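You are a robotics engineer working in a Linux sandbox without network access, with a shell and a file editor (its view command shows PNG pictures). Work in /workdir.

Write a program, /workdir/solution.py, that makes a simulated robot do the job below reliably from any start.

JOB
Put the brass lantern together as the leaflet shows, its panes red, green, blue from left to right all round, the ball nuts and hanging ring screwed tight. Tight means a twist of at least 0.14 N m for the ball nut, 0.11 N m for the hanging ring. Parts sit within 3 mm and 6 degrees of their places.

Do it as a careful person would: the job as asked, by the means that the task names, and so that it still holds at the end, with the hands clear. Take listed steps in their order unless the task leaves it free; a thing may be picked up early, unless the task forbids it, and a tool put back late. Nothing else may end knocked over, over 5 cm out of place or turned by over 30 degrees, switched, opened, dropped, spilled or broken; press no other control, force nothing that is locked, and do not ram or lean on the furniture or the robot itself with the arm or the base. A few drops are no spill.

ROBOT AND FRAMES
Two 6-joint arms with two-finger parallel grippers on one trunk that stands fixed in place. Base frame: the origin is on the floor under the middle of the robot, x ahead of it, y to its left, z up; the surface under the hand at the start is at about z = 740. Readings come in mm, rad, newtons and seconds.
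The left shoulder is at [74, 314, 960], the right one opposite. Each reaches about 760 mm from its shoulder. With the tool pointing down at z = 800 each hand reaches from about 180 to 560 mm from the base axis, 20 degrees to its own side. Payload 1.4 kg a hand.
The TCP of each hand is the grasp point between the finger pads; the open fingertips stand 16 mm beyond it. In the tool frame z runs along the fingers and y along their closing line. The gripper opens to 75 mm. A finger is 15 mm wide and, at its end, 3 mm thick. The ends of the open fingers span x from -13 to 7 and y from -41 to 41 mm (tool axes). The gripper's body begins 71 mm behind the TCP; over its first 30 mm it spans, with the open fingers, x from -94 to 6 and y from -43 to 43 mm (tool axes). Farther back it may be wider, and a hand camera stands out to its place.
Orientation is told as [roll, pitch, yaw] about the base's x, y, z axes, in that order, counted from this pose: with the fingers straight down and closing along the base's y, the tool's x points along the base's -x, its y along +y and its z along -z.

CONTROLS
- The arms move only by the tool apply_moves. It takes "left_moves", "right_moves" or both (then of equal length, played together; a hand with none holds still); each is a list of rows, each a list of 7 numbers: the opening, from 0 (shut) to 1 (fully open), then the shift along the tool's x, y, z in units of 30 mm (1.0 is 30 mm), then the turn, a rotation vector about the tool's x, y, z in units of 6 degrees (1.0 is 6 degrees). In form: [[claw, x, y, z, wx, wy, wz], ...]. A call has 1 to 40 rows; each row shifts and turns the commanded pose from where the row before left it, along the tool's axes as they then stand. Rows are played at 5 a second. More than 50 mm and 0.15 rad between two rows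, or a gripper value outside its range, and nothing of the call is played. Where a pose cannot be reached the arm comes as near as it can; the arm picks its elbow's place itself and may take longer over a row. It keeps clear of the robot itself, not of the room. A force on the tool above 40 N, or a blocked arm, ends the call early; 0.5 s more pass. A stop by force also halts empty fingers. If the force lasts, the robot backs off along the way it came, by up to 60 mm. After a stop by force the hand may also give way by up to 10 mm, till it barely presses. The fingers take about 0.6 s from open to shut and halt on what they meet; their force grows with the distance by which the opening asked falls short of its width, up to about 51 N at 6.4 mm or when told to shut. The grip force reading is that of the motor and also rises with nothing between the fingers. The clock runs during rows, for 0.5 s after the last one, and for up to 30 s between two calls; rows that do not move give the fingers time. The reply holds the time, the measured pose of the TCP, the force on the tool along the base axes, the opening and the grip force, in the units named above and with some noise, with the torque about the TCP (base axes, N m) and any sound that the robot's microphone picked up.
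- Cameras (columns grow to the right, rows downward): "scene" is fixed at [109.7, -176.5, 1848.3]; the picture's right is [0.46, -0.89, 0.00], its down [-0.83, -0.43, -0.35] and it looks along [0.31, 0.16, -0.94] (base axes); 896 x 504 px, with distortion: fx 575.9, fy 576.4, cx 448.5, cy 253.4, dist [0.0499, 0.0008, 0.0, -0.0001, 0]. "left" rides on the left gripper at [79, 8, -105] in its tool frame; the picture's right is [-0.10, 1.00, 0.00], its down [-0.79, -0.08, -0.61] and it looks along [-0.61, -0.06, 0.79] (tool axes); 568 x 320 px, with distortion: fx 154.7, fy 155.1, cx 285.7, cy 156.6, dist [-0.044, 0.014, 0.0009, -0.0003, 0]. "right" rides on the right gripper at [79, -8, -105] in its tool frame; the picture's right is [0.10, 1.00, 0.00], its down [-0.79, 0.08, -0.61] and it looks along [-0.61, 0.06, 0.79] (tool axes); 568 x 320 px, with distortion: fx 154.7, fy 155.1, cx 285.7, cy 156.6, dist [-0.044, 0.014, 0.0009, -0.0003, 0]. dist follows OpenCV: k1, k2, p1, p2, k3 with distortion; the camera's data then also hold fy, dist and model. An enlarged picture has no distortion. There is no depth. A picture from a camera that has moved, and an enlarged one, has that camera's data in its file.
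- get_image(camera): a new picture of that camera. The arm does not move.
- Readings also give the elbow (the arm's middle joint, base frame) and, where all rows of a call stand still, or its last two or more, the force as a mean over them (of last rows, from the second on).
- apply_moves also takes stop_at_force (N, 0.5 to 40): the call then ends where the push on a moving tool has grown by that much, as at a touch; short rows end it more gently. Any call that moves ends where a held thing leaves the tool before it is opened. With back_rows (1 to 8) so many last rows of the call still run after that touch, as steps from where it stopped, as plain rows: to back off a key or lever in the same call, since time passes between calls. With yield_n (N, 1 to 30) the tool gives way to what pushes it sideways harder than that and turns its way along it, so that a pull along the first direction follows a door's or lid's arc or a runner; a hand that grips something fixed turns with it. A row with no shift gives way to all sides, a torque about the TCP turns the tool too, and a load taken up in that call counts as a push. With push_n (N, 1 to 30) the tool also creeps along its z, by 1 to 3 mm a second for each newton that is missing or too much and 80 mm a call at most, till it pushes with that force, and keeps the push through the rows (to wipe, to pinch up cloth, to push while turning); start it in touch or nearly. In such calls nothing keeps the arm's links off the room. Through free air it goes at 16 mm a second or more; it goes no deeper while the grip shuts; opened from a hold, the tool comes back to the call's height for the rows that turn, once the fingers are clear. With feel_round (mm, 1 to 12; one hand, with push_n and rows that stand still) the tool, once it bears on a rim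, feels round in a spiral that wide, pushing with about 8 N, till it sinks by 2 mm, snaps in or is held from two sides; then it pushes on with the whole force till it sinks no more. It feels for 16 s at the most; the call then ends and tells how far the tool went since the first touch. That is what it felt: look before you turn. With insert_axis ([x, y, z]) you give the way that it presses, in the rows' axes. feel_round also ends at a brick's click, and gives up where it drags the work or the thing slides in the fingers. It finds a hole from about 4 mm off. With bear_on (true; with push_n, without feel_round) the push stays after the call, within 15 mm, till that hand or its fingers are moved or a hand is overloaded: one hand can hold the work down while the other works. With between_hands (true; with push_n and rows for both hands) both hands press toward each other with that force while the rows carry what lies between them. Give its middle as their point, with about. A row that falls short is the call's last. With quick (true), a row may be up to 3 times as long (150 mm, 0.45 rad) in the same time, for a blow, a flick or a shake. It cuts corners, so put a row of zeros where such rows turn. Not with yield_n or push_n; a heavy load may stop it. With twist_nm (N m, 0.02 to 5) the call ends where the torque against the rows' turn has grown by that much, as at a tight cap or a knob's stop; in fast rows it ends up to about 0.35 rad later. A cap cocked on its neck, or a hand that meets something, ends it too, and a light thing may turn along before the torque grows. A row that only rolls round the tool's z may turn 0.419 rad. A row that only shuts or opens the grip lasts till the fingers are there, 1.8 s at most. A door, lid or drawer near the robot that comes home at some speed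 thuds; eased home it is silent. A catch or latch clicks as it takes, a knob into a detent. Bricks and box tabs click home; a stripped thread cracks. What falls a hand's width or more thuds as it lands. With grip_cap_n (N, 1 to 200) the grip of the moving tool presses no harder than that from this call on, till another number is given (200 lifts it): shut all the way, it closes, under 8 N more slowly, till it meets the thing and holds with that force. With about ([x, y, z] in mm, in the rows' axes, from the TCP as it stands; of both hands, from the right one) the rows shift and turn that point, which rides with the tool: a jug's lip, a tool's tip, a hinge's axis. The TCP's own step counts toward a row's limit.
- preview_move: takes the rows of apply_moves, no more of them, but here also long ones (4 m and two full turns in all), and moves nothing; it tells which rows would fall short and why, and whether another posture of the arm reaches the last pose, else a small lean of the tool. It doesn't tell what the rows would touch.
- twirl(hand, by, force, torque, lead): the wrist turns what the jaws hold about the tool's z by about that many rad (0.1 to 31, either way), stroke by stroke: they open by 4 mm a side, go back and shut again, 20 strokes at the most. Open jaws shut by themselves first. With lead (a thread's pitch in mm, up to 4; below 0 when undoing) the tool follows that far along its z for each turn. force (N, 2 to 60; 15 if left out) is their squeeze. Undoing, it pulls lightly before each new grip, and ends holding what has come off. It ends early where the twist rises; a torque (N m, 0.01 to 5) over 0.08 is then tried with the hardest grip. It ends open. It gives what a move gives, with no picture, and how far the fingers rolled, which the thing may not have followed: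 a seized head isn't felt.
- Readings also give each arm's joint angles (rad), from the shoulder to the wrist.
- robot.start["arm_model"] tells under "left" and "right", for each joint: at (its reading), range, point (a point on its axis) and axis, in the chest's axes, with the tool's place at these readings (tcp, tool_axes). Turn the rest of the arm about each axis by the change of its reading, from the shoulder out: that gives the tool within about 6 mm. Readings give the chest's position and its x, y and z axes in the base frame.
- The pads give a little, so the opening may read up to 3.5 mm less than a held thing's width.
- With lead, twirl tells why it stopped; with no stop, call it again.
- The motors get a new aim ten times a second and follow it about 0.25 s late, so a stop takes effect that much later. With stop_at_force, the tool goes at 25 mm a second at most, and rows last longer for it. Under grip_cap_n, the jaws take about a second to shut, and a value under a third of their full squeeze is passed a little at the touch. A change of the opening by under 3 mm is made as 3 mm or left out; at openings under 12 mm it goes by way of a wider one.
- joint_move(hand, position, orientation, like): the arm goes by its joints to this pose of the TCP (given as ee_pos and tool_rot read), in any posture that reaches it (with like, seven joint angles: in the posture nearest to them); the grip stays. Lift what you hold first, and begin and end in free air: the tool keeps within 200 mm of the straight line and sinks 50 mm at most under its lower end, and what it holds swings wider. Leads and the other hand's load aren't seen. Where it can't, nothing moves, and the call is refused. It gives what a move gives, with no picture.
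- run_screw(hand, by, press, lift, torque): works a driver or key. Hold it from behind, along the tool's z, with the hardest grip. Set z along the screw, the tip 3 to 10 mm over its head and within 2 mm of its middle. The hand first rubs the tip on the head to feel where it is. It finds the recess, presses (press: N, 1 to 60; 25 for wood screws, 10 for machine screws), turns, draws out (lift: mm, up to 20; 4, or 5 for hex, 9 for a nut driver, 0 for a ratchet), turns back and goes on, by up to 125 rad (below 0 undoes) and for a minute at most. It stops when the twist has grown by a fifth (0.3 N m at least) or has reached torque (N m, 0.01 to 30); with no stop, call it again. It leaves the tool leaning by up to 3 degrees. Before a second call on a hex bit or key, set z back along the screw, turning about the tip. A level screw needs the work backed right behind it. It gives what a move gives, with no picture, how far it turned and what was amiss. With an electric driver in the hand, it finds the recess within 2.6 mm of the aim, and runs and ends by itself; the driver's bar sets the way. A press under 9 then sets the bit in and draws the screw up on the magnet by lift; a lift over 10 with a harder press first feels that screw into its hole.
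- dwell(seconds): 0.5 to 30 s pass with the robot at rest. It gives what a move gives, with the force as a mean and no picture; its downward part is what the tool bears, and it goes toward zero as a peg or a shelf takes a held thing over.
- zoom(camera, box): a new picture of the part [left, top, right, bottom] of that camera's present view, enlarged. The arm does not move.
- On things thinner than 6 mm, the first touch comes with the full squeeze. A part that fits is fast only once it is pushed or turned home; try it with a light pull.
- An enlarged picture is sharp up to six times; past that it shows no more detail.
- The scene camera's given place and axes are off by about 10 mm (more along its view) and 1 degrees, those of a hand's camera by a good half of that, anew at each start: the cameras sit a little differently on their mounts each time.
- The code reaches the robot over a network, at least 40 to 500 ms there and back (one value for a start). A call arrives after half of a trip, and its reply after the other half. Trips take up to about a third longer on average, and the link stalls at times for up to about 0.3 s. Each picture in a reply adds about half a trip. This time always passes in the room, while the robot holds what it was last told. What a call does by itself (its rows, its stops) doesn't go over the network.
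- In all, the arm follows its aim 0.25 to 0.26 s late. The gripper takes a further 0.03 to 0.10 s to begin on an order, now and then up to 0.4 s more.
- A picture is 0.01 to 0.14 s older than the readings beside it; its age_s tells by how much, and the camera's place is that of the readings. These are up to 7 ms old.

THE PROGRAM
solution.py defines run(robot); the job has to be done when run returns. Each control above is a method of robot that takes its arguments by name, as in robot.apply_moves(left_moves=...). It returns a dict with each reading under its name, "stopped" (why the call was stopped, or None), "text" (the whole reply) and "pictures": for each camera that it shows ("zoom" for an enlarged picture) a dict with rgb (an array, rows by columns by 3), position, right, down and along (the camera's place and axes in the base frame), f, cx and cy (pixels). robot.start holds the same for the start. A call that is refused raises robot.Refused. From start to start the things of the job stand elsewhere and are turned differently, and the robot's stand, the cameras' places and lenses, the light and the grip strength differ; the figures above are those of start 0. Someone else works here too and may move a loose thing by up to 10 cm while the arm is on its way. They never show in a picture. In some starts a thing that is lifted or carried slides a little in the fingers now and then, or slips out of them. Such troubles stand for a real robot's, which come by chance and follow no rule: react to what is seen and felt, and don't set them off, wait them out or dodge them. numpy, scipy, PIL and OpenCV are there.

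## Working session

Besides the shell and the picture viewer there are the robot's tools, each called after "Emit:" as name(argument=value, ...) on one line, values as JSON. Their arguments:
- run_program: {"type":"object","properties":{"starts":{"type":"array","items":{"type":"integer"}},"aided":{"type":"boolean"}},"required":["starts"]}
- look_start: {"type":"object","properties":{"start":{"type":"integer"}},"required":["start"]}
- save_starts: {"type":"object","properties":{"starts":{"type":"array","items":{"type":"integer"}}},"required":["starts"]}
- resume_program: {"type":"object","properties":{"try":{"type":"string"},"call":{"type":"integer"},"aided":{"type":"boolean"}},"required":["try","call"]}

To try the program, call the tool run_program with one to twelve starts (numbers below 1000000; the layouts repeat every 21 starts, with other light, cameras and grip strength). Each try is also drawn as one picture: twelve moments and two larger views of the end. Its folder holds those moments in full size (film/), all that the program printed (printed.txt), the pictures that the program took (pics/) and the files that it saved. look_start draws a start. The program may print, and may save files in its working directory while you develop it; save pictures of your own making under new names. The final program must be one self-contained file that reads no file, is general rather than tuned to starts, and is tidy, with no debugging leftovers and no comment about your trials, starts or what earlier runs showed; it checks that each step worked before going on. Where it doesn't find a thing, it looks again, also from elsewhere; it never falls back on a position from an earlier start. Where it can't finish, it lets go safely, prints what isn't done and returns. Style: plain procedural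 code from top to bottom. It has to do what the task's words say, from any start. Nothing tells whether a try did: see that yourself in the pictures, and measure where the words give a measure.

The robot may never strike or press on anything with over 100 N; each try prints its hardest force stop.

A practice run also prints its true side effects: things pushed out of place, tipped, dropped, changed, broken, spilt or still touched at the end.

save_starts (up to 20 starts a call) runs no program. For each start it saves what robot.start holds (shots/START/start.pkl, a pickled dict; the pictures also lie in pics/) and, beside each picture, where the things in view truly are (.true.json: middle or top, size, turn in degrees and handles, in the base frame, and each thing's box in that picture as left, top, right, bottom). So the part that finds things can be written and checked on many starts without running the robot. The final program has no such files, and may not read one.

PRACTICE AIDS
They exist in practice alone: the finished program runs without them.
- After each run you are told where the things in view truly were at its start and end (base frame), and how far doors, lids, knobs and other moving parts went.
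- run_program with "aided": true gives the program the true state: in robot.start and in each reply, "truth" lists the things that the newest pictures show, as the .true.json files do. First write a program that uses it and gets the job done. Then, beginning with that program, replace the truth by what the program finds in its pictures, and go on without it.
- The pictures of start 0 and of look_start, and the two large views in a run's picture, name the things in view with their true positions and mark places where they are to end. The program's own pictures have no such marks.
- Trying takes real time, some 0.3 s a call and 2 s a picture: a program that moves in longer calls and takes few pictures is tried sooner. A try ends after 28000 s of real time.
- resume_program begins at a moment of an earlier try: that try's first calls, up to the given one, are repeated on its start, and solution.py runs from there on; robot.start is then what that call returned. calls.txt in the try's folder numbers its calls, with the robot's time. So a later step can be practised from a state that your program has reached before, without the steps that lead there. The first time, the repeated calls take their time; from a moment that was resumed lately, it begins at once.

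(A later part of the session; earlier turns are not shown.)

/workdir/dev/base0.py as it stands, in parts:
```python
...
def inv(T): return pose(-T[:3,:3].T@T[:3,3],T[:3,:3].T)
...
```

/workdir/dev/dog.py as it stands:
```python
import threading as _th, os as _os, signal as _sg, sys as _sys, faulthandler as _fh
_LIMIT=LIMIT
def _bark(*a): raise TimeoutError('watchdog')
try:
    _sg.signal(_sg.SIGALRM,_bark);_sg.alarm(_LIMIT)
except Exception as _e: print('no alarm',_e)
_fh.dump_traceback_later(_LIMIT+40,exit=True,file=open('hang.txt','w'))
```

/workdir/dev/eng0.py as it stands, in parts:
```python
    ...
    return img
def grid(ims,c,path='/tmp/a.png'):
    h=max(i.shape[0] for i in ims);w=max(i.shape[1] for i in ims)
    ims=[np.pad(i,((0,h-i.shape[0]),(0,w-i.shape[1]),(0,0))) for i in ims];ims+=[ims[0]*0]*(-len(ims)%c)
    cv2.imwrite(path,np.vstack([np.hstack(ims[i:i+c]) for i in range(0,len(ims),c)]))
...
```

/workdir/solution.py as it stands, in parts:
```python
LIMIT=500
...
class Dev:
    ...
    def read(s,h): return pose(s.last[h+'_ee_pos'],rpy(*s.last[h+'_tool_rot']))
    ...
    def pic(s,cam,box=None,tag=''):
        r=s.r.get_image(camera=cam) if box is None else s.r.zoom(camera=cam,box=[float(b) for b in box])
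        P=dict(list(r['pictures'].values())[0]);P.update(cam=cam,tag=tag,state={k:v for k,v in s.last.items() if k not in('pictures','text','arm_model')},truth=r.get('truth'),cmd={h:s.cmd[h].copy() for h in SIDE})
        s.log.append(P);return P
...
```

```bash
mkdir -p /workdir/dev/src; cd /workdir/dev/src
cat > 10_geometry.py <<'EOF'
"""Puts the brass lantern together.

The hand cameras fit models of the parts to their pictures. Views of the frame first calibrate both
arms. The frame is then pulled within reach and each part is picked, measured in the fingers,
steered over its place, set in and checked. Lengths are in mm, angles in rad, poses are 4 x 4 matrices.
"""
import cv2
import numpy as np
from numpy.linalg import inv, norm
from scipy.optimize import least_squares
from scipy.spatial.transform import Rotation

X, Y, Z = np.eye(3)
PI = np.pi
DEG = PI / 180
SIDE = {'left': 1, 'right': -1}
TABLE = 740.0
BOARD = 8.0

job = {}
arms = {}


# ---------------------------------------------------------------- geometry

def at(position):
    """Pose(s) that only shift."""
    position = np.asarray(position, float)
    pose = np.tile(np.eye(4), position.shape[:-1] + (1, 1))
    pose[..., :3, 3] = position
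    return pose


def shift(x=0.0, y=0.0, z=0.0):
    return at(np.stack(np.broadcast_arrays(x, y, z), -1))


def spin(axis, angle=1.0):
    """Pose(s) that only turn, by the rotation vector axis * angle."""
    vector = np.asarray(angle, float)[..., None] * axis
    size = norm(vector, axis=-1)[..., None, None] + 1e-12
    cross = np.cross(np.eye(3), vector[..., None, :]) / size
    pose = at(np.zeros_like(vector))
    pose[..., :3, :3] += np.sin(size) * cross + (1 - np.cos(size)) * cross @ cross
    return pose


def twist(six):
    """Pose(s) from a shift and a rotation vector."""
    return at(six[..., :3]) @ spin(six[..., 3:])


def untwist(pose):
    turn = Rotation.from_matrix(pose[..., :3, :3].reshape(-1, 3, 3)).as_rotvec()
    return np.concatenate([pose[..., :3, 3], turn.reshape(pose.shape[:-2] + (3,))], -1)


def apply(pose, points):
    """Points (n x 3) as placed by each of the poses."""
    return np.asarray(points, float) @ np.swapaxes(pose[..., :3, :3], -1, -2) + pose[..., None, :3, 3]


def unit(vector):
    return vector / (norm(vector, axis=-1, keepdims=True) + 1e-12)


def combos(*choices):
    """Every combination of the choices, as one flat array for each."""
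    return [axis.ravel() for axis in np.meshgrid(*choices, indexing='ij')]


def around(count):
    return np.arange(count) * 2 * PI / count


def between(start, end, shares):
    """Poses on the straight way from start to end."""
    step = untwist(inv(start) @ end)
    return start[..., None, :, :] @ twist(step[..., None, :] * np.asarray(shares)[:, None])


def tilt_of(pose):
    return np.arccos(np.clip(pose[..., 2, 2], -1, 1))


def heading_of(vector):
    return np.arctan2(vector[..., 1], vector[..., 0])


DOWN = spin(Y, PI)


EOF
cat > 20_models.py <<'EOF'
# ---------------------------------------------------------------- models of the parts and the gripper

def solid(points, faces):
    """A closed surface: its triangles, and its edges with the normals of the two faces at each."""
    points = np.asarray(points, float)
    _, first, same = np.unique(points.round(4) + 0.0, axis=0, return_index=True, return_inverse=True)
    faces = first[same.ravel()][faces]
    normals = np.cross(points[faces[:, 1]] - points[faces[:, 0]], points[faces[:, 2]] - points[faces[:, 0]])
    real = norm(normals, axis=1) > 1e-9
    faces, normals = faces[real], unit(normals[real])
    owner, edges = {}, []
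    for index, face in enumerate(faces):
        for a, b in zip(face, np.roll(face, -1)):
            other = owner.get((b, a))
            if other is not None and normals[index] @ normals[other] < 0.99999:
                edges.append((a, b, index, other))
            owner[a, b] = index
    edges = np.array(edges)
    pairs = normals[edges[:, 2:]]
    return {'faces': points[faces], 'edges': points[edges[:, :2]], 'normals': pairs,
            'sharp': (pairs[:, 0] * pairs[:, 1]).sum(1) < np.cos(0.56)}


def bands(rings, count):
    """Triangles that join rings of points."""
    ring, index = combos(np.arange(rings - 1), np.arange(count))
    a, b = ring * count + index, ring * count + (index + 1) % count
    return np.vstack([np.c_[a, b, b + count], np.c_[a, b + count, a + count]])


def lathe(profile, sides):
    """Turns a profile of (radius, height) points about z."""
    points = [(r * np.cos(a), r * np.sin(a), z) for r, z in profile for a in around(sides)]
    return solid(points, bands(len(profile), sides))


def loft(rings, cap=((0, 1, 2), (0, 2, 3))):
    """Joins rings of points from the bottom up, and closes both ends with the cap's triangles."""
    count, cap = len(rings[0]), np.array(cap)
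    faces = [bands(len(rings), count), cap[:, ::-1], cap + count * (len(rings) - 1)]
    return solid(np.concatenate(rings), np.vstack(faces))


def rectangle(x0, x1, y0, y1, z):
    return [(x0, y0, z), (x1, y0, z), (x1, y1, z), (x0, y1, z)]


def moved(model, pose):
    return {'faces': apply(pose, model['faces']), 'edges': apply(pose, model['edges']),
            'normals': model['normals'] @ pose[:3, :3].T, 'sharp': model['sharp']}


def joined(*models):
    return {key: np.concatenate([model[key] for model in models]) for key in models[0]}


def block(x, y, low, high, place=np.eye(4), radius=0.0):
    """An obstacle: a box of half widths x and y whose upright edges are rounded."""
    return np.r_[inv(place @ shift(z=(low + high) / 2)).ravel(), x, y, (high - low) / 2, radius]


def drum(radius, low, high, place=np.eye(4)):
    return block(radius, radius, low, high, place, radius)


FLOOR, POST_TOP, STUD_TOP, STUD_CIRCLE, SLOT = 28.0, 140.0, 157.0, 63.5, 55.0
CORNERS = spin(Z, around(6))
SIDES = spin(Z, around(6) + PI / 6)
STUDS = CORNERS[::2] @ shift(STUD_CIRCLE)
LOOP = shift(z=32.5) @ spin(X, PI / 2)


def frame_model():
    base = lathe([(0, 0), (80, 0), (80, 3), (70.3, 12.7), (70.3, 20.5), (76, 27.5), (76, FLOOR), (0, FLOOR)], 6)
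    seat = lathe([(23.5, FLOOR), (26, FLOOR), (26, 34), (23.5, 34), (23.5, FLOOR)], 24)
    jaw = apply(SIDES[0], [(61.1, -21.15, 0), (58, -21.15, 0), (58, -26.8, 0),
                           (52, -26.8, 0), (52, -21.15, 0), (49, -21.15, 0)])
    section = np.vstack([[70.55, 0, 0], jaw, [56.6, 0, 0], jaw[::-1] * (1, -1, 1)])
    half = np.array([(0, 1, 3), (1, 2, 3), (0, 3, 4), (0, 4, 7), (4, 5, 6), (4, 6, 7)])
    post = loft([section + FLOOR * Z, section + POST_TOP * Z], np.vstack([half, (14 - half[:, ::-1]) % 14]))
    stud = lathe([(0, POST_TOP), (3, POST_TOP), (3, STUD_TOP - 1), (2, STUD_TOP), (0, STUD_TOP)], 12)
    return joined(base, seat, *[moved(post, pose) for pose in CORNERS], *[moved(stud, pose) for pose in STUDS])


def crown_model():
    hole = lathe([(3.8, 8), (3.8, 0), (3.81, 4), (3.8, 8)], 6)
    return joined(lathe([(44.1, 0), (77, 0), (77, 8), (44.1, 8), (44.1, 0)], 6), *[moved(hole, pose) for pose in STUDS])


def dome_model():
    roof = lathe([(0, 0), (42, 0), (42, 8), (50.5, 8), (43, 41), (12.9, 69), (0, 69)], 6)
    return joined(roof, lathe([(0, 69), (11, 69), (11, 86), (3, 86), (3, 95), (0, 95)], 12))


def ring_model():
    tube = [(16.5 + 3 * np.cos(a), 3 * np.sin(a)) for a in np.r_[around(12), 0]]
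    return joined(lathe([(0, 8), (3, 8), (3, 0), (10.8, 0), (10.8, 15), (0, 15)], 12), moved(lathe(tube, 12), LOOP))


MODELS = {
    'frame': frame_model(),
    'cup': lathe([(0, 0), (22.5, 0), (22.5, 24), (19.7, 24), (19.7, 3), (0, 3)], 24),
    'candle': lathe([(0, 0), (17.9, 0), (17.9, 61.5), (16, 63.5), (0, 63.5)], 24),
    'pane': loft([rectangle(-26, 26, -2.5, 2.5, z) for z in (0, 110)]),
    'crown': crown_model(),
    'dome': dome_model(),
    'nut': lathe([(0, 8), (3, 8), (3, 0), (10.8, 0), (10.8, 13), (5.8, 16.3), (7.8, 21.2), (6.2, 25.7), (0, 29.5)], 12),
    'ring': ring_model(),
}
HEIGHT = {kind: model['faces'][..., 2].max() for kind, model in MODELS.items()}
SIZE = {kind: norm(model['faces'] - Z * HEIGHT[kind] / 2, axis=2).max() for kind, model in MODELS.items()}
BLOCKS = {
    'frame': [drum(80, 0, FLOOR)] + [drum(3.5, POST_TOP, STUD_TOP, pose) for pose in STUDS]
    + [block(6.1, 6.5, FLOOR, POST_TOP, pose @ shift(SLOT, y)) for pose in SIDES for y in (-27.6, 27.6)],
    'cup': [drum(23, 0, 24)],
    'candle': [drum(18, 0, 64), drum(2, 64, 72)],
    'pane': [block(26, 2.5, 0, 110)],
    'crown': [block(14.3, 36, 0, 8, pose @ shift(52.4)) for pose in SIDES],
    'dome': [drum(50, 0, 45), drum(36, 45, 57), drum(23, 57, 68), drum(11, 68, 95)],
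    'nut': [drum(11, 0, 14), drum(8, 14, 29.5)],
    'ring': [drum(11, 0, 15), drum(19.5, -3, 3, LOOP)],
}

# A finger from its root to its tip: z, its extent toward -x, and its thickness.
FINGER = np.array([(-66, -98, 24), (-53, -98, 24), (-45, -71, 21), (-37, -55, 18), (-28, -46, 15), (-20, -38, 12),
                   (-12, -31, 9), (-5, -25, 6.5), (2, -18, 5), (9, -12, 4), (16, -6, 3)], float)
FINGER_BLIND = loft([rectangle(x - 1.5, 9.5, -0.5, thick + 1.5, z + 1.5) for z, x, thick in FINGER[[0, 1, 3, 7, 10]]])
BODY_BLIND = loft([rectangle(-95, 10, -45, 45, z) for z in (-200, -66)])
FINGER_POINTS = np.array([(x, y, z) for z, reach, thick in FINGER
                          for x in np.linspace(reach, 7.5, int(3 - reach / 14)) for y in (0, thick)])
BODY_BALLS = np.array([(x, y, -81, 13) for x in (-78, -53, -28, -3) for y in (-32, -11, 11, 32)]
                      + [(-44, 0, -110, 34), (-44, 0, -140, 34), (-44, 0, -166, 40), (85, 0, -118, 21)]
                      + [(x, 0, -121, 9) for x in (5, 25, 45, 65)], float)


EOF
cat > 30_arm.py <<'EOF'
# ---------------------------------------------------------------- the arms

LOWEST = np.array([-2.5, -0.4, 0.15, -1.46, 0.3, -1.98])
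HIGHEST = np.array([2.9, 1.98, 2.9, 1.47, 2.85, 1.98])
FOREARM = np.hypot(245, 60)


def shoulder(hand):
    return shift(60, 300 * SIDE[hand], 960)


def links(hand, q):
    """Poses of the forearm, the wrist and the tool of the ideal arm at joint angles q."""
    side, q = SIDE[hand], np.moveaxis(q, -1, 0)
    upper = shoulder(hand) @ spin(Z, -side * q[0]) @ shift(20) @ spin(Y, q[1])
    forearm = upper @ shift(z=264) @ spin(Y, q[2] - PI / 2)
    wrist = forearm @ shift(245, 0, 60) @ spin(Y, q[3] - PI / 2)
    tool = wrist @ shift(z=-74) @ spin(X, side * (q[4] - PI / 2)) @ spin(Z, side * q[5]) @ shift(-44, 0, -166.3) @ DOWN
    return forearm, wrist, tool


def ideal_joints(hand, tool):
    """Joint angles of the ideal arm for tool poses. Out of reach, the elbow comes out beyond its end."""
    side = SIDE[hand]
    centre = (inv(shoulder(hand)) @ tool @ shift(-44, 0, -166.3))[..., :3, 3]
    heading = heading_of(centre)
    local = spin(Z, -heading) @ tool
    pitch = np.arctan2(-local[..., 0, 2], -local[..., 2, 2])
    lean = np.arcsin(np.clip(local[..., 1, 2], -1, 1))
    out = np.hypot(centre[..., 0], centre[..., 1]) - 20 + 74 * np.sin(pitch)
    up = centre[..., 2] + 74 * np.cos(pitch)
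    bend = np.arccos(np.clip((out ** 2 + up ** 2 - 264 ** 2 - FOREARM ** 2) / (2 * 264 * FOREARM), -1, 1))
    lift = np.arctan2(out, up) - np.arctan2(FOREARM * np.sin(bend), 264 + FOREARM * np.cos(bend))
    elbow = np.where(bend > 0.2, bend + np.arctan2(60, 245), bend - 0.2)
    roll = heading_of((spin(X, -lean) @ spin(Y, -pitch) @ local @ DOWN)[..., :3, 0])
    return np.stack([-side * heading, lift, elbow, pitch + PI - lift - elbow, PI / 2 + side * lean, side * roll], -1)


def stand(hand, errors):
    """How far the arm's foot is off. The errors are six each for the joints, the foot and the camera."""
    return shoulder(hand) @ twist(errors[6:12]) @ inv(shoulder(hand))


def true_links(hand, q, errors=None):
    errors = arms[hand]['errors'] if errors is None else errors
    return stand(hand, errors) @ np.array(links(hand, q + errors[:6]))


def joints_for(hand, tool):
    """The joint readings at which the tool truly has this pose."""
    errors = arms[hand]['errors']
    return ideal_joints(hand, inv(stand(hand, errors)) @ tool) - errors[:6]


def leeway(q):
    """How far the joints are from their ends."""
    return np.minimum(q - LOWEST, HIGHEST - q).min(-1)


def read_pose(hand):
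    roll, pitch, yaw = job['readings'][hand + '_tool_rot']
    return at(job['readings'][hand + '_ee_pos']) @ spin(Z, yaw) @ spin(Y, pitch) @ spin(X, roll) @ DOWN


def read_joints(hand):
    return ideal_joints(hand, read_pose(hand))


def tool_pose(hand):
    return true_links(hand, read_joints(hand))[2]


def goal_pose(hand):
    return true_links(hand, arms[hand]['goal'])[2]


def gap(hand):
    return job['readings'][hand + '_grip_width']


def call(control, **arguments):
    reply = getattr(job['robot'], control)(**arguments)
    if 'left_ee_pos' in reply:
        job['readings'] = reply
    return reply


def restart(hand):
    """After a call that moved the command by itself: takes the arm's place as its command."""
    arms[hand].update(goal=read_joints(hand), trim=np.zeros(6), aim=read_pose(hand))


def take_up_slack(hand):
    """Makes the next moves count from where the arm is, whatever sag and friction hold it off its goal."""
    arm, q = arms[hand], read_joints(hand)
    arm.update(goal=q, trim=np.clip(arm['trim'] + arm['goal'] - q, -0.12, 0.12))


def play(hand, goals, **options):
    """Plays one row for each set of joint angles. Tells whether all were played in full."""
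    arm = arms[hand]
    for first in range(0, len(goals), 40):
        batch = np.array(goals[first:first + 40])
        aims = links(hand, batch + arm['trim'])[2]
        steps = untwist(inv(np.concatenate([[arm['aim']], aims[:-1]])) @ aims) / np.repeat([30, 6 * DEG], 3)
        rows = [[arm['opening'] / 75, *step] for step in steps.round(6).tolist()]
        reply = call('apply_moves', **{hand + '_moves': rows}, **options)
        arm.update(goal=batch[-1], aim=aims[-1])
        if reply['stopped'] or 'short' in reply['text']:
            restart(hand)
            return False
    return True


def paced(hand, path, pace):
    """Rows along a fine path of joint angles, eased at both ends; a pace of 1 is full speed."""
    tools = links(hand, path)[2]
    steps = untwist(inv(tools[:-1]) @ tools[1:])
    effort = np.max([norm(steps[:, :3], axis=1) / 45, norm(steps[:, 3:], axis=1) / 0.135,
                     abs(np.diff(path, axis=0)).max(1) / 0.2], 0)
    length = np.r_[0, np.cumsum(effort)]
    count = int(length[-1] / pace) + (3 if length[-1] > pace / 2 else 1)
    speeds = np.minimum(np.minimum(np.arange(count) + 1, count - np.arange(count)) / 2, 1)
    marks = np.cumsum(speeds) / speeds.sum() * length[-1]
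    return list(np.stack([np.interp(marks, length, joint) for joint in path.T], 1))


def glide(hand, *poses, pace=0.3, **options):
    """Moves the tool along straight lines through the poses."""
    goals, start = [], goal_pose(hand)
    for pose in poses:
        path = joints_for(hand, between(start, pose, np.linspace(0, 1, 30)))
        if leeway(path).min() < -0.1:
            return False
        goals, start = goals + paced(hand, path, pace), pose
    return play(hand, goals, **options)


def settle(hand, pose, tolerance=0.9):
    """Corrects the command until the readings have the tool at the pose."""
    for _ in range(3):
        if norm(tool_pose(hand)[:3, 3] - pose[:3, 3]) < tolerance:
            break
        take_up_slack(hand)
        glide(hand, pose)


def set_fingers(hand, opening, **options):
    arms[hand]['opening'] = float(np.clip(opening, 0, 75))
    play(hand, [arms[hand]['goal']], **options)


EOF
cat > 40_plan.py <<'EOF'
# ---------------------------------------------------------------- keeping clear

def other(hand):
    return 'left' if hand == 'right' else 'right'


def placed(blocks, pose):
    blocks = np.array(blocks)
    blocks[:, :16] = (blocks[:, :16].reshape(-1, 4, 4) @ inv(pose)).reshape(-1, 16)
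    return list(blocks)


def pose_of(part):
    """Parts that are built in ride with the frame."""
    return job['frame']['pose'] @ part['seat'] if 'seat' in part else part['pose']


def obstacles(hand, ignore=()):
    """The robot's trunk and other arm, the room, and all parts that are known and not in this hand."""
    forearm, wrist, tool = true_links(other(hand), arms[other(hand)]['goal'])
    blocks = [block(300, 520, 0, 872, shift(-128)), block(200, 400, 0, 1400, shift(-150)),
              drum(105, 0, 1000, shoulder(hand) @ shift(z=-960)), drum(105, 0, 1250, shoulder(other(hand)) @ shift(z=-960)),
              block(185, 55, -20, 115, forearm @ shift(120)), drum(55, -120, 50, wrist),
              block(65, 70, -200, -35, tool @ shift(-44)), block(40, 55, -35, 30, tool @ shift(-20)),
              block(55, 30, -145, -90, tool @ shift(55))] + job['room']
    for part in job['parts']:
        if not any(part is skipped for skipped in (*ignore, arms[hand]['part'])):
            blocks += placed(BLOCKS[part['kind']], pose_of(part))
    return np.array(blocks)


def distance_to(blocks, points):
    """Distance from each point to the nearest block."""
    flat = points.reshape(-1, 3).astype(np.float32)
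    low, high = flat.min(0), flat.max(0)
    nearest = np.full(len(flat), 200, np.float32)
    for row in blocks.astype(np.float32):
        pose, half, radius = row[:16].reshape(4, 4), row[16:19], row[19]
        span = abs(pose[:3, :3]) @ (high - low) / 2
        if (abs(pose[:3, :3] @ (low + high) / 2 + pose[:3, 3]) - span - half).max() > 90:
            continue
        x, y, z = abs(pose[:3, :3] @ flat.T + pose[:3, 3:]) - (half - (radius, radius, 0))[:, None].astype(np.float32)
        flank = np.hypot(np.maximum(x, 0), np.maximum(y, 0)) + np.minimum(np.maximum(x, y), 0) - radius
        outside = np.hypot(np.maximum(flank, 0), np.maximum(z, 0))
        nearest = np.minimum(nearest, outside + np.minimum(np.maximum(flank, z), 0))
    return nearest.reshape(points.shape[:-1])


def clearance(hand, q, blocks, opening, load=None, ground=TABLE):
    """Least distance from the arm at joint angles q, with the load's points, to the blocks and the ground."""
    forearm, wrist, tool = true_links(hand, q)
    fingers = FINGER_POINTS + Y * opening / 2
    hand_points = np.vstack([fingers, fingers * (1, -1, 1)] + ([] if load is None else [load]) + [BODY_BALLS[:, :3]])
    points = np.concatenate([apply(tool, hand_points), apply(wrist, [(0, 0, 0), (0, 0, -40)]),
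                             apply(forearm, [(x, 0, 55) for x in (0, 60, 120, 180)])], -2)
    radii = np.r_[np.zeros(len(hand_points) - len(BODY_BALLS)), BODY_BALLS[:, 3], [40] * 6]
    return (np.minimum(distance_to(blocks, points), points[..., 2] - ground) - radii).min(-1)


def load_points(hand):
    """Points of the held part, in the tool's axes."""
    part = arms[hand]['part']
    if part is None:
        return None
    corners = np.unique(MODELS[part['kind']]['faces'].reshape(-1, 3).round(1), axis=0)
    return apply(part['grip'], corners[::len(corners) // 50 + 1])


def choose(hand, routes, costs, opening, ignore=(), margin=4.0, wanted=12.0, ground=TABLE, load=None):
    """The best of the routes (each a row of tool poses) that is in reach and clear, as its index and cost."""
    q = joints_for(hand, routes)
    room = leeway(q).min(1)
    costs = costs + 3 * np.clip(0.15 - room, 0, None)
    order = np.argsort(costs)
    order = order[(room[order] > 0) & (abs(np.diff(q[order], axis=1)).max((1, 2), initial=0) < 4.0)]
    blocks, best = obstacles(hand, ignore), (None, np.inf)
    for first in range(0, min(len(order), 1500), 50):
        batch = order[first:first + 50]
        if costs[batch[0]] >= best[1]:
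            break
        clear = clearance(hand, q[batch], blocks, opening, load, ground).min(1)
        totals = np.where(clear < margin, np.inf, costs[batch] + np.clip(wanted - clear, 0, None) / (wanted - margin))
        if totals.min() < best[1]:
            best = batch[totals.argmin()], totals.min()
    return best


def plan(hand, end):
    """Corners of a clear path in joint space from the arm's goal to the end, or None."""
    arm, blocks, load = arms[hand], obstacles(hand), load_points(hand)
    ends = np.array([arm['goal'], end])
    places = true_links(hand, ends)[2][:, :3, 3]
    spare = clearance(hand, ends, blocks, arm['opening'], load)

    def is_clear(a, b):
        path = np.linspace(a, b, int(abs(b - a) @ (22, 20, 16, 12, 10, 7)) + 3)
        away = norm(true_links(hand, path)[2][:, None, :3, 3] - places, axis=2)
        needed = np.minimum((np.minimum(spare, 25) - 3 + 0.1 * away).min(1), 22)
        return (clearance(hand, path, blocks, arm['opening'], load) > needed).all()

    if is_clear(*ends):
        return list(ends)
    random = np.random.default_rng(0)
    stops = ends[0] + random.uniform(-0.1, 1.1, (600, 1)) * (ends[1] - ends[0])
    stops += random.normal(size=(600, 6)) * random.uniform(0.1, 0.7, (600, 1))
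    stops = stops[leeway(stops) > 0]
    stops = stops[clearance(hand, stops, blocks, arm['opening'], load) > 30]
    stops = stops[np.argsort(norm(stops[:, None] - ends, axis=2).sum(1))][:120]
    reached = [], []
    for stop in stops:
        sides = [is_clear(tip, stop) for tip in ends]
        if all(sides):
            return [ends[0], stop, ends[1]]
        if any(sides):
            reached[sides.index(True)].append(stop)
    pairs = sorted(((a, b) for a in reached[0] for b in reached[1]), key=lambda pair: norm(pair[0] - pair[1]))
    return next(([ends[0], a, b, ends[1]] for a, b in pairs[:120] if is_clear(a, b)), None)


def travel(hand, pose):
    """Brings the tool to the pose along a clear path. Tells whether it got there."""
    arm, end = arms[hand], joints_for(hand, pose)
    corners = plan(hand, end)
    if corners is None:
        return False
    pace = 0.9 if arm['part'] is None else 0.6
    goals = [q for a, b in zip(corners, corners[1:]) for q in paced(hand, np.linspace(a, b, 40), pace)]
    if arm['part'] is None and abs(arm['trim']).max() < 0.02:
        arm['trim'] = np.zeros(6)
    return play(hand, goals)


EOF
```

```text
(no output)
```

```bash
cd /workdir/dev/src
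python3 - <<'EOF'
s=open('30_arm.py').read()
s=s.replace("elbow = np.where(bend > 0.2, bend + np.arctan2(60, 245), bend - 0.2)","elbow = bend + np.arctan2(60, 245)").replace("[-2.5, -0.4, 0.15,","[-2.5, -0.4, 0.55,")
open('30_arm.py','w').write(s)
EOF
cat > 50_vision.py <<'EOF'
# ---------------------------------------------------------------- pictures

def camera_pose(hand, q, errors=None):
    errors = arms[hand]['errors'] if errors is None else errors
    return true_links(hand, q, errors)[2] @ arms[hand]['mount'] @ twist(errors[12:])


def lens_of(picture):
    return np.array([[picture['f'], 0, picture['cx']], [0, picture.get('fy') or picture['f'], picture['cy']], [0, 0, 1]])


def project(lens, local):
    return local[..., :2] / np.maximum(local[..., 2:], 1e-3) * np.diag(lens)[:2] + lens[:2, 2]


def tints_of(rgb):
    """Log ratios of red to green and of green to blue."""
    logs = np.log(cv2.GaussianBlur(rgb.astype(np.float32), (0, 0), 1.0) + 6)
    return logs[..., :2] - logs[..., 1:]


def above(values, level):
    return np.clip((values - level) / 0.16 + 0.5, 0, 1)


def make_view(hand, picture):
    """A picture made ready for fitting: its edge features, colour masks and what the grippers hide."""
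    logs = np.log(cv2.GaussianBlur(picture['rgb'].astype(np.float32), (0, 0), 0.7) + 25)
    tints = tints_of(picture['rgb']) - arms[hand]['wood']
    red, yellow = tints[..., 0], tints[..., 1]
    masks = {'brass': above(yellow, 0.22) * above(red, -0.15), 'pink': above(red, 0.15) * above(-yellow, 0.35)}
    blinds = []
    for owner in SIDE:
        tool, half = tool_pose(owner), gap(owner) / 2
        finger = FINGER_BLIND['faces'] + Y * half
        faces = np.concatenate([finger, finger[:, ::-1] * (1, -1, 1), BODY_BLIND['faces']])
        blinds.append(apply(tool, faces))
    q = read_joints(hand)
    view = {'hand': hand, 'q': q, 'camera': camera_pose(hand, q), 'lens': lens_of(picture), 'tints': tints,
            'features': 2 * logs - logs.mean(2, keepdims=True), 'blinds': np.concatenate(blinds)}
    seen = 1 - cover(view, view['blinds'])
    view['masks'] = {name: ((mask - 0.5) * seen).astype(np.float32) for name, mask in masks.items()}
    return view


def cover(view, faces):
    """Mask of the pixels that the faces cover."""
    mask = np.zeros(view['tints'].shape[:2], np.uint8)
    local = apply(inv(view['camera']), faces)
    for corners in project(view['lens'], local[local[..., 2].min(1) > 10]):
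        cv2.fillConvexPoly(mask, corners.round().astype(np.int32), 1)
    return mask


def snap(hand, target, radius):
    """An enlarged view that holds a ball of this radius round the target."""
    whole = arms[hand]['picture']
    size = np.array(whole['rgb'].shape[1::-1], float)
    local = apply(inv(camera_pose(hand, read_joints(hand))), [target])
    middle = cv2.projectPoints(local, np.zeros(3), np.zeros(3), lens_of(whole), np.array(whole['dist'], float))[0].ravel()
    half = size * np.clip(whole['f'] * radius * norm(local) / local[0, 2] ** 2 / size[1], 1 / 12, 0.49)
    middle = np.clip(middle, half, size - half)
    reply = call('zoom', camera=hand, box=np.r_[middle - half, middle + half].tolist())
    return make_view(hand, reply['pictures']['zoom'])


def pointing(direction):
    """Turn(s) that take z into the direction."""
    return spin(unit(np.cross(Z, direction)), np.arccos(np.clip(direction[..., 2], -1, 1)))


def take_viewpoint(hand, target, distance, side, spread=0.35, unlike=(), margin=20.0, ignore=()):
    """Moves the camera to about that distance and side of the target, with the fingers out of the way."""
    random, count = job['random'], 2500
    sides = unit(unit(np.asarray(side, float)) + random.normal(size=(count, 3)) * spread)
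    distances = distance * random.uniform(0.9, 1.35, count)
    rays = unit(np.c_[random.uniform(-0.3, -0.1, count), random.uniform(-0.4, 0.4, count), np.ones(count)])
    eyes = target + sides * distances[:, None]
    tools = at(eyes) @ pointing(-sides) @ spin(Z, random.uniform(-PI, PI, count)) @ inv(pointing(rays))
    tools = tools @ at(-arms[hand]['mount'][:3, 3])
    q = joints_for(hand, tools)
    costs = norm(sides - unit(np.asarray(side, float)), axis=1) * 0.5 / spread + 2 * distances / distance
    costs += 0.4 * abs(q - arms[hand]['goal']).max(1)
    if len(unlike):
        costs -= 3 * norm((q[:, None] - unlike) * (1, 1, 1, 1, 1, 0.6), axis=2).min(1)
    sight = target + sides[:, None] * np.linspace(25, 0.7 * distance, 7)[:, None]
    costs += np.clip(15 - distance_to(obstacles(hand, ignore), sight).min(1), 0, 25) / 10
    for _ in range(4):
        index, _ = choose(hand, tools[:, None], costs, arms[hand]['opening'], (), margin, margin + 10, load=load_points(hand))
        if index is None:
            break
        if travel(hand, tools[index]):
            return True
        costs += 3 * (norm(q - q[index], axis=1) < 0.5)
    return False


# ---------------------------------------------------------------- fitting models to pictures

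def hidden(points, faces):
    """Which points lie behind one of the faces; both are given in the camera's axes."""
    volume = (faces[:, 0] * np.cross(faces[:, 1], faces[:, 2])).sum(1)
    facing = (volume < -1e-6) & (faces[..., 2].max(1) > 0)
    faces, volume = faces[facing], volume[facing, None]
    points = (points - 0.6 * unit(points)).astype(np.float32)
    a, b, c = (points @ (np.cross(faces[:, k - 1], faces[:, k]) / volume).T.astype(np.float32) for k in range(3))
    return ((np.minimum(np.minimum(a, b), c) > 0) & (a + b + c > 1)).any(1)


def outline(model, pose, spacing, creases=True):
    """Points along the edges that the model shows at this pose in the camera's axes, and their directions."""
    facing = (model['normals'] * (inv(pose)[:3, 3] - model['edges'][:, :1])).sum(2) > 0
    edges = apply(pose, model['edges'][(facing[:, 0] != facing[:, 1]) | (model['sharp'] & facing.all(1) & creases)])
    spans = edges[:, 1] - edges[:, 0]
    marks = np.r_[0, np.cumsum(norm(np.cross(spans, unit(edges[:, 0])), axis=1) + 1e-9)]
    spots = np.arange(spacing / 2, marks[-1], spacing)
    index = np.searchsorted(marks, spots, 'right') - 1
    shares = (spots - marks[index]) / np.diff(marks)[index]
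    return edges[index, 0] + spans[index] * shares[:, None], spans[index]


def sample(image, pixels):
    pixels = pixels.astype(np.float32)
    return cv2.remap(image, pixels[..., 0], pixels[..., 1], cv2.INTER_LINEAR)


def probes(view, kind, pose, inset):
    """Points of the part's body, points just inside its silhouette and points just outside, in its own axes."""
    model, local = MODELS[kind], inv(view['camera']) @ pose
    points, spans = outline(model, local, SIZE[kind] / 9, creases=False)
    steps = inset * unit(np.cross(points, spans))
    faces = apply(local, model['faces'])
    left, right = hidden(9 * (points + steps), faces), hidden(9 * (points - steps), faces)
    steps *= np.where(left, 1, -1)[:, None]
    inner, outer = (apply(inv(local), (points + sign * steps)[left != right]) for sign in (1, -1))
    middles = model['faces'].mean(1)
    areas = np.cumsum(norm(np.cross(*np.diff(model['faces'], axis=1).swapaxes(0, 1)), axis=1))
    return middles[np.searchsorted(areas, np.linspace(0.02, 0.98, 16) * areas[-1])], inner, outer


def mask_mean(view, kind, poses, points):
    pixels = project(view['lens'], apply(inv(view['camera']) @ poses, points))
    return sample(view['masks']['pink' if kind == 'candle' else 'brass'], pixels).mean(-1)


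def contrast(view, kind, poses, points):
    """How well the part's silhouette at each of the poses matches its colour in the picture, up to 1."""
    body, inner, outer = (mask_mean(view, kind, poses, each) for each in points)
    return 0.4 * body + 0.7 * inner - 0.9 * outer


def scan(view, kind, middle, reach, rests, step=4.0):
    """Tries the resting poses all over a disc of the table; gives the likely poses, the best first."""
    x, y = combos(*[np.arange(-reach, reach + 1, step)] * 2)
    places = at(np.c_[x + middle[0], y + middle[1], 0 * x][np.hypot(x, y) <= reach])
    found, scores = [np.zeros((0, 4, 4))], [[]]
    for rest in rests:
        points = probes(view, kind, shift(middle[0], middle[1]) @ rest, 2.5)
        poses = places[mask_mean(view, kind, places, apply(rest, points[0])) > 0.15] @ rest
        if len(poses):
            score = contrast(view, kind, poses, points)
            best = np.argsort(-score)[:40]
            found.append(poses[best])
            scores.append(score[best])
    return np.concatenate(found)[np.argsort(-np.concatenate(scores))]


def climb(views, kind, pose, spread, rounds=7):
    """Improves the silhouette's match by ever finer random steps about the part's middle."""
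    middle, score = shift(z=HEIGHT[kind] / 2), 0.0
    for stage in range(rounds):
        if stage % 3 == 0:
            points = [probes(view, kind, pose, 2.5 - 0.2 * stage) for view in views]
        steps = job['random'].normal(size=(200, 6)) * spread * 0.7 ** stage
        steps[0] = 0
        pivot = at((pose @ middle)[:3, 3])
        poses = pivot @ twist(steps) @ inv(pivot) @ pose
        scores = np.mean([contrast(view, kind, poses, each) for view, each in zip(views, points)], 0)
        pose, score = pivot @ twist(steps[np.argsort(-scores)[:8]].mean(0)) @ inv(pivot) @ pose, scores.max()
    return pose, score


def edge_samples(view, camera, model, pose, faces, width):
    """Visible points on the model's edges, how a push moves them across, and the picture's edges near them."""
    lens, local = view['lens'], inv(camera) @ pose
    points, spans = outline(model, local, 5 * norm(local[:3, 3]) / lens[0, 0])
    pixels = project(lens, points)
    keep = (pixels > 4).all(1) & (pixels < np.array(view['tints'].shape[1::-1]) - 5).all(1) & (points[:, 2] > 20)
    keep[keep] = ~hidden(points[keep], faces)
    points, pixels = points[keep], pixels[keep]
    if not keep.any():
        return np.zeros((0, 3)), np.zeros((0, 3)), np.zeros((0, 1)), np.zeros((0, 1))
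    planes = np.cross(points, spans[keep])
    planes /= norm(planes[:, :2], axis=1, keepdims=True) + 1e-9
    across, steps = planes[:, None, :2], np.arange(-width - 2, width + 3)[:, None]
    profile = np.mean([sample(view['features'], pixels[:, None] + across * steps + along * across[..., ::-1] * (1, -1))
                       for along in (-1.5, 0, 1.5)], 0)
    slope = norm(profile[:, 2:] - profile[:, :-2], axis=2)
    before, here, after = slope[:, :-2], slope[:, 1:-1], slope[:, 2:]
    peaks = (here > before) & (here >= after) & (here > 0.05)
    offsets = steps[2:-2, 0] + peaks * 0.5 * (before - after) / np.minimum(before - 2 * here + after, -1e-6)
    pushes = planes * lens[0, 0] / points[:, 2:] @ camera[:3, :3].T
    return apply(camera, points), pushes, offsets, peaks * here ** 2 / (here ** 2 + 0.04)


def body(model, pose, pivot, slack, turn):
    """Something to fit: it may shift by about slack and turn by about turn, in the axes of the pivot."""
    return {'model': model, 'pose': pose, 'pivot': pivot, 'sigma': np.r_[slack * np.ones(3), turn * np.ones(3)]}


def fit(views, bodies, blurs=(3, 2, 1.4, 1), shakes=None):
    """Lays the bodies' edges on those in all views. Moves the bodies, and notes how well each is borne out."""
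    shakes = shakes or [0.5] * len(views)
    nodes = bodies + [body(None, view['camera'], view['camera'], shake, shake * 0.2 * DEG) for view, shake in zip(views, shakes)]
    prior = np.concatenate([node['sigma'] for node in nodes]) ** -2.0
    state = np.zeros((len(nodes), 6))
    for blur in blurs:
        poses = [node['pivot'] @ twist(six) @ inv(node['pivot']) @ node['pose'] for node, six in zip(nodes, state)]
        solids = np.concatenate([apply(pose, each['model']['faces']) for each, pose in zip(bodies, poses)])
        terms = []
        for eye, view in enumerate(views, len(bodies)):
            faces = np.concatenate([apply(inv(poses[eye]), solids), apply(inv(view['camera']), view['blinds'])])
            for index, each in enumerate(bodies):
                points, pushes, offsets, weights = edge_samples(view, poses[eye], each['model'], poses[index], faces, int(3 * blur) + 2)
                slopes = np.zeros((len(points), len(nodes), 6))
                for node, sign in ((index, 1), (eye, -1)):
                    pivot = nodes[node]['pivot'] @ at(state[node, :3])
                    local = sign * pushes @ pivot[:3, :3]
                    slopes[:, node] = np.c_[local, np.cross(apply(inv(pivot), points), local)]
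                terms.append((index, slopes.reshape(len(points), state.size), offsets, weights))
        step = np.zeros(state.size)
        for _ in range(6):
            normal, pull, support = np.diag(prior), -prior * (state.ravel() + step), [[] for _ in bodies]
            for index, slopes, offsets, weights in terms:
                misses = offsets - (slopes @ step)[:, None]
                shares = weights * np.exp(-0.5 * (misses / blur) ** 2)
                shares /= shares.sum(1, keepdims=True) + 0.25
                normal += slopes.T @ (slopes * shares.sum(1, keepdims=True)) / (2 * blur ** 2)
                pull += slopes.T @ (shares * misses).sum(1) / (2 * blur ** 2)
                support[index].extend(shares.sum(1))
            step += np.linalg.solve(normal, pull)
        state += step.reshape(-1, 6)
    for each, six, values in zip(bodies, state, support):
        each['pose'] = each['pivot'] @ twist(six) @ inv(each['pivot']) @ each['pose']
        each['score'] = sum(values) / (len(values) + 10)


def loose_body(kind, pose, slack=4.0, turn=5 * DEG):
    return body(MODELS[kind], pose, at((pose @ shift(z=HEIGHT[kind] / 2))[:3, 3]), slack, turn)


def with_holes_right(views, kind, pose):
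    """Of the two turns that a hexagon allows, the one in which the studs or their holes show in the pictures."""
    marks, support = MARKS[kind], []
    for turned in (pose, pose @ CORNERS[1]):
        values = []
        for view in views:
            faces = apply(inv(view['camera']), np.concatenate([apply(turned, MODELS[kind]['faces']), view['blinds']]))
            _, _, offsets, weights = edge_samples(view, view['camera'], marks, turned, faces, 4)
            values.extend((weights * (abs(offsets) < 2.5)).max(1))
        support.append(sum(values) / (len(values) + 5))
    return pose @ CORNERS[int(support[1] > support[0])]


EOF
python3 - <<'EOF'
s=open('20_models.py').read()
s=s.replace("""    stud = lathe([(0, POST_TOP), (3, POST_TOP), (3, STUD_TOP - 1), (2, STUD_TOP), (0, STUD_TOP)], 12)
    return joined(base, seat, *[moved(post, pose) for pose in CORNERS], *[moved(stud, pose) for pose in STUDS])


def crown_model():
    hole = lathe([(3.8, 8), (3.8, 0), (3.81, 4), (3.8, 8)], 6)
    return joined(lathe([(44.1, 0), (77, 0), (77, 8), (44.1, 8), (44.1, 0)], 6), *[moved(hole, pose) for pose in STUDS])
""","""    return joined(base, seat, *[moved(post, pose) for pose in CORNERS], MARKS['frame'])
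""").replace("'crown': crown_model(),","'crown': joined(lathe([(44.1, 0), (77, 0), (77, 8), (44.1, 8), (44.1, 0)], 6), MARKS['crown']),")
s=s.replace("""LOOP = shift(z=32.5) @ spin(X, PI / 2)
""","""LOOP = shift(z=32.5) @ spin(X, PI / 2)
STUD = lathe([(0, POST_TOP), (3, POST_TOP), (3, STUD_TOP - 1), (2, STUD_TOP), (0, STUD_TOP)], 12)
HOLE = lathe([(0, 7.9), (3.8, 7.9), (3.8, 8.05), (0, 8.05)], 6)
MARKS = {kind: joined(*[moved(mark, pose) for pose in STUDS]) for kind, mark in (('frame', STUD), ('crown', HOLE))}
""")
open('20_models.py','w').write(s)
EOF
cat > 60_find.py <<'EOF'
# ---------------------------------------------------------------- calibrating the arms on the frame

ERROR_SIZES = np.r_[np.array([1.5, 1.5, 1.5, 4, 2, 1.5]) * DEG, 12, 12, 6, np.array([0.5, 0.5, 0.3]) * DEG,
                    5, 5, 5, [0.5 * DEG] * 3]
FRAME_MIDDLE = shift(z=80)


def on_table(x, y, yaw):
    return shift(x, y, TABLE) @ spin(Z, yaw)


def middle_of(part):
    return (pose_of(part) @ shift(z=HEIGHT[part['kind']] / 2))[:3, 3]


def calibrate():
    """Finds the errors of both arms, and the frame's places, that explain all sightings of the frame."""
    sightings = job['sightings']

    def misfit(values):
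        errors, places = values[:36].reshape(2, 18), values[36:].reshape(-1, 3)
        misses = [errors.ravel()]
        for hand, own in zip(SIDE, errors * ERROR_SIZES):
            if sightings[hand]:
                q, seen, stage = (np.array(column) for column in zip(*sightings[hand]))
                miss = inv(on_table(*places[stage].T) @ FRAME_MIDDLE) @ camera_pose(hand, q, own) @ seen @ FRAME_MIDDLE
                misses.append((untwist(miss) / np.repeat([0.7, 0.15 * DEG], 3)).ravel())
        return np.concatenate(misses)

    guess = np.r_[np.ravel([arms[hand]['errors'] / ERROR_SIZES for hand in SIDE]), np.ravel(job['places'])]
    values = least_squares(misfit, guess, loss='soft_l1', f_scale=2, x_scale='jac', max_nfev=25).x
    for hand, own in zip(SIDE, values[:36].reshape(2, 18)):
        arms[hand]['errors'] = own * ERROR_SIZES
    job['places'] = list(values[36:].reshape(-1, 3))
    job['frame']['pose'] = on_table(*job['places'][-1])


def match_frame(view, middle, reach, yaws):
    """The frame's pose as this view alone shows it, or None."""
    best = None
    poses = scan(view, 'frame', middle, reach, on_table(0, 0, yaws), step=5.0)
    for pose in poses[:30:10]:
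        pose, _ = climb([view], 'frame', pose, np.r_[5, 5, 5, [2.5 * DEG] * 3], rounds=9)
        found = loose_body('frame', pose, 10.0)
        fit([view], [found], shakes=[0.01])
        if best is None or found['score'] > best['score']:
            best = found
        if best['score'] > 0.52:
            break
    return best['pose'] if best and best['score'] > 0.42 else None


def find_frame():
    """Looks over the table with either hand until the frame shows."""
    for hand, y in (('left', 0), ('right', 0), ('left', 250), ('right', -250)) * 2:
        spot = np.array([490, y, TABLE + 60])
        if take_viewpoint(hand, spot, 380, (-0.5, 0.4 * SIDE[hand], 0.8), margin=40):
            pose = match_frame(snap(hand, spot, 230), spot, 220, around(48)[:8])
            if pose is not None:
                job['frame'] = {'kind': 'frame', 'pose': pose}
                job['parts'].append(job['frame'])
                job['places'] = [np.r_[pose[:2, 3], heading_of(pose[:3, 0])]]
                return
        park(hand)
    raise RuntimeError('the frame was not found')


def sight_frame(hand, count):
    """Takes views of the frame from postures that differ as much as they can, and calibrates on them."""
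    frame, sightings, views = job['frame'], job['sightings'][hand], []
    for _ in range(count + 4):
        if len(views) == count:
            break
        middle, known = middle_of(frame), len(sightings) >= 3
        side = unit(shoulder(hand)[:3, 3] - middle) + Z * 0.6
        if not take_viewpoint(hand, middle, 280, side, 0.6, [q for q, _, _ in sightings], 25 if known else 40, [frame]):
            continue
        view = snap(hand, middle, 105 if known else 135)
        yaw = heading_of(frame['pose'][:3, 0])
        pose = match_frame(view, middle, 20 if known and views else 60, yaw + np.arange(-2, 3) * 4 * DEG)
        if pose is not None:
            sightings.append((view['q'], inv(view['camera']) @ pose, len(job['places']) - 1))
            views.append(view)
            calibrate()
    if len(views) < count - 2:
        raise RuntimeError('the %s camera could not measure the frame' % hand)
    for view, (_, seen, _) in zip(views, sightings[-len(views):]):
        camera = frame['pose'] @ inv(seen)
        view.update(camera=camera, blinds=apply(camera @ inv(view['camera']), view['blinds']))
    return views


def park(hand):
    travel(hand, shift(260, 420 * SIDE[hand], 975) @ DOWN)


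def set_up(robot):
    job.update(robot=robot, readings=robot.start, parts=[], sightings={hand: [] for hand in SIDE},
               random=np.random.default_rng(0),
               room=[block(400, 900, 0, 900, shift(570)), block(200, 900, 0, 1100, shift(850))])
    for hand in SIDE:
        picture = robot.start['pictures'][hand]
        camera = at(picture['position'])
        camera[:3, :3] = Rotation.from_matrix(np.c_[picture['right'], picture['down'], picture['along']]).as_matrix()
        x, y = combos(np.linspace(220, 380, 15), np.linspace(100, 500, 25) * SIDE[hand])
        pixels = project(lens_of(picture), apply(inv(camera), np.c_[x, y, 0 * x + TABLE]))
        wood = np.median(sample(tints_of(picture['rgb']), pixels[None])[0], axis=0)
        arms[hand] = {'errors': np.zeros(18), 'mount': inv(read_pose(hand)) @ camera, 'picture': picture,
                      'wood': wood, 'opening': 75.0, 'part': None}
        restart(hand)


EOF
cd ..; cat > tools.py <<'EOF'

# ================================================================ development only
import pickle as _pk, time as _tm, os as _os2, sys as _sy
np.set_printoptions(precision=2, suppress=True, linewidth=200)
DEV = {'calls': 0, 'views': [], 'truth': {}, 't0': _tm.time(), 'n': 0}
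_call = call
def call(control, **a):
    r = _call(control, **a); DEV['calls'] += 1
    if r.get('truth'): DEV['truth'] = r['truth']
    if r.get('stopped') or 'short' in r['text']:
        print('   !', control, r.get('stopped'), [l for l in r['text'].split('\n') if 'short' in l])
    if r.get('sound'): print('   sound', r['sound'])
    for l in r['text'].split('\n'):
        if 'sound' in l or 'heard' in l: print('   ~', l)
    return r
_make_view = make_view
def make_view(hand, picture):
    v = _make_view(hand, picture); v['rgb'] = picture['rgb']; v['id'] = DEV['calls']; v['truth'] = DEV['truth']
    DEV['views'].append({'hand': hand, 'picture': picture, 'id': v['id'], 'truth': DEV['truth'], 'errors': {h: arms[h]['errors'].copy() for h in SIDE},
                         'readings': {k: x for k, x in job['readings'].items() if k not in ('pictures', 'text', 'arm_model', 'truth')}})
    return v
def say(*a): print('[%d %.0fs r%.0f c%.0f]' % (DEV['calls'], job['readings']['t'], _tm.time() - DEV['t0'], _tm.process_time()), *a, flush=True)
def overlay(view, items, scale=1, gamma=.7):
    img = cv2.resize((255 * (view['rgb'][..., ::-1] / 255.) ** gamma).astype(np.uint8), None, fx=scale, fy=scale, interpolation=cv2.INTER_CUBIC)
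    if not items: return img
    C = inv(view['camera']); faces = apply(C, np.concatenate([apply(T, m['faces']) for m, T in items] + [view['blinds']]))
    for m, T in items:
        p, _ = outline(m, C @ T, 4 / scale * norm((C @ T)[:3, 3]) / view['lens'][0, 0]); p = p[p[:, 2] > 20]
        u = ((project(view['lens'], p) + .5) * scale - .5).round().astype(int); k = (u >= 0).all(1) & (u < img.shape[1::-1]).all(1)
        k[k] = ~hidden(p[k], faces); img[u[k, 1], u[k, 0]] = (255, 255, 0)
    return img
def sheet(ims, c, path='/tmp/a.png'):
    h = max(i.shape[0] for i in ims); w = max(i.shape[1] for i in ims)
    ims = [np.pad(i, ((0, h - i.shape[0]), (0, w - i.shape[1]), (0, 0))) for i in ims]; ims += [ims[0] * 0] * (-len(ims) % c)
    cv2.imwrite(path, np.vstack([np.hstack(ims[i:i + c]) for i in range(0, len(ims), c)]))
def checkpoint(name):
    say('checkpoint', name)
    _pk.dump(({k: v for k, v in job.items() if k != 'robot'}, arms, DEV['calls']), open('cp_%s.pkl' % name, 'wb'))
def restore(path, robot=None):
    j, a, n = _pk.load(open(path, 'rb')); job.clear(); job.update(j); arms.update(a); DEV['calls'] = n; job['robot'] = robot
    if robot is not None: print('restored at call', n, 'offset', np.array(robot.start['left_ee_pos']) - job['readings']['left_ee_pos'] if 'left_ee_pos' in robot.start else None)
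def save_views(): _pk.dump(DEV['views'], open('views.pkl', 'wb'))
def replay(rec, errors=None):
    job['readings'] = rec['readings']; DEV['truth'] = rec['truth']; DEV['calls'] = rec['id']
    for h in SIDE: arms[h]['errors'] = (errors or rec['errors'])[h]
    v = make_view(rec['hand'], rec['picture']); DEV['views'].clear(); return v
def show(T): return '%s tilt %.1f yaw %.1f' % (T[:3, 3].round(1), tilt_of(T) / DEG, heading_of(T[:3, 0]) / DEG)
def six(T): return untwist(T) / np.r_[1, 1, 1, DEG, DEG, DEG]
EOF
cat > mk.sh <<'EOF'
#!/bin/bash
# mk.sh LIMIT extra.py : development build
cd /workdir/dev; cat src/*.py tools.py > lib.py
[ -n "$2" ] && (echo LIMIT=$1; cat dog.py lib.py ${@:2}) > ../solution.py; python3 -m py_compile lib.py ../solution.py
EOF
chmod +x mk.sh
cat > e5.py <<'EOF'
_mf = match_frame
def match_frame(view, middle, reach, yaws):
    p = _mf(view, middle, reach, yaws); say('frame', view['hand'], None if p is None else show(p))
    cv2.imwrite('v%03d.jpg' % view['id'], overlay(view, [] if p is None else [(MODELS['frame'], p)])); return p
def run(robot):
    try:
        set_up(robot); print({h: arms[h]['wood'] for h in SIDE})
        find_frame()
        for hand in SIDE:
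            views = sight_frame(hand, 7)
            say(hand, arms[hand]['errors'] / np.r_[[DEG] * 6, 1, 1, 1, [DEG] * 3, 1, 1, 1, [DEG] * 3], show(job['frame']['pose']), show(with_holes_right(views, 'frame', job['frame']['pose'])))
            for y in (40, 210, 380, 550):
                spot = np.array([490, y * SIDE[hand] - 20, TABLE + 20])
                if take_viewpoint(hand, spot, 370, (-0.55, 0, 0.8), 0.2): snap(hand, spot, 170)
                else: say('no viewpoint')
            park(hand)
        checkpoint('survey')
    finally: save_views()
EOF
./mk.sh 500 e5.py
```

```text
(no output)
```

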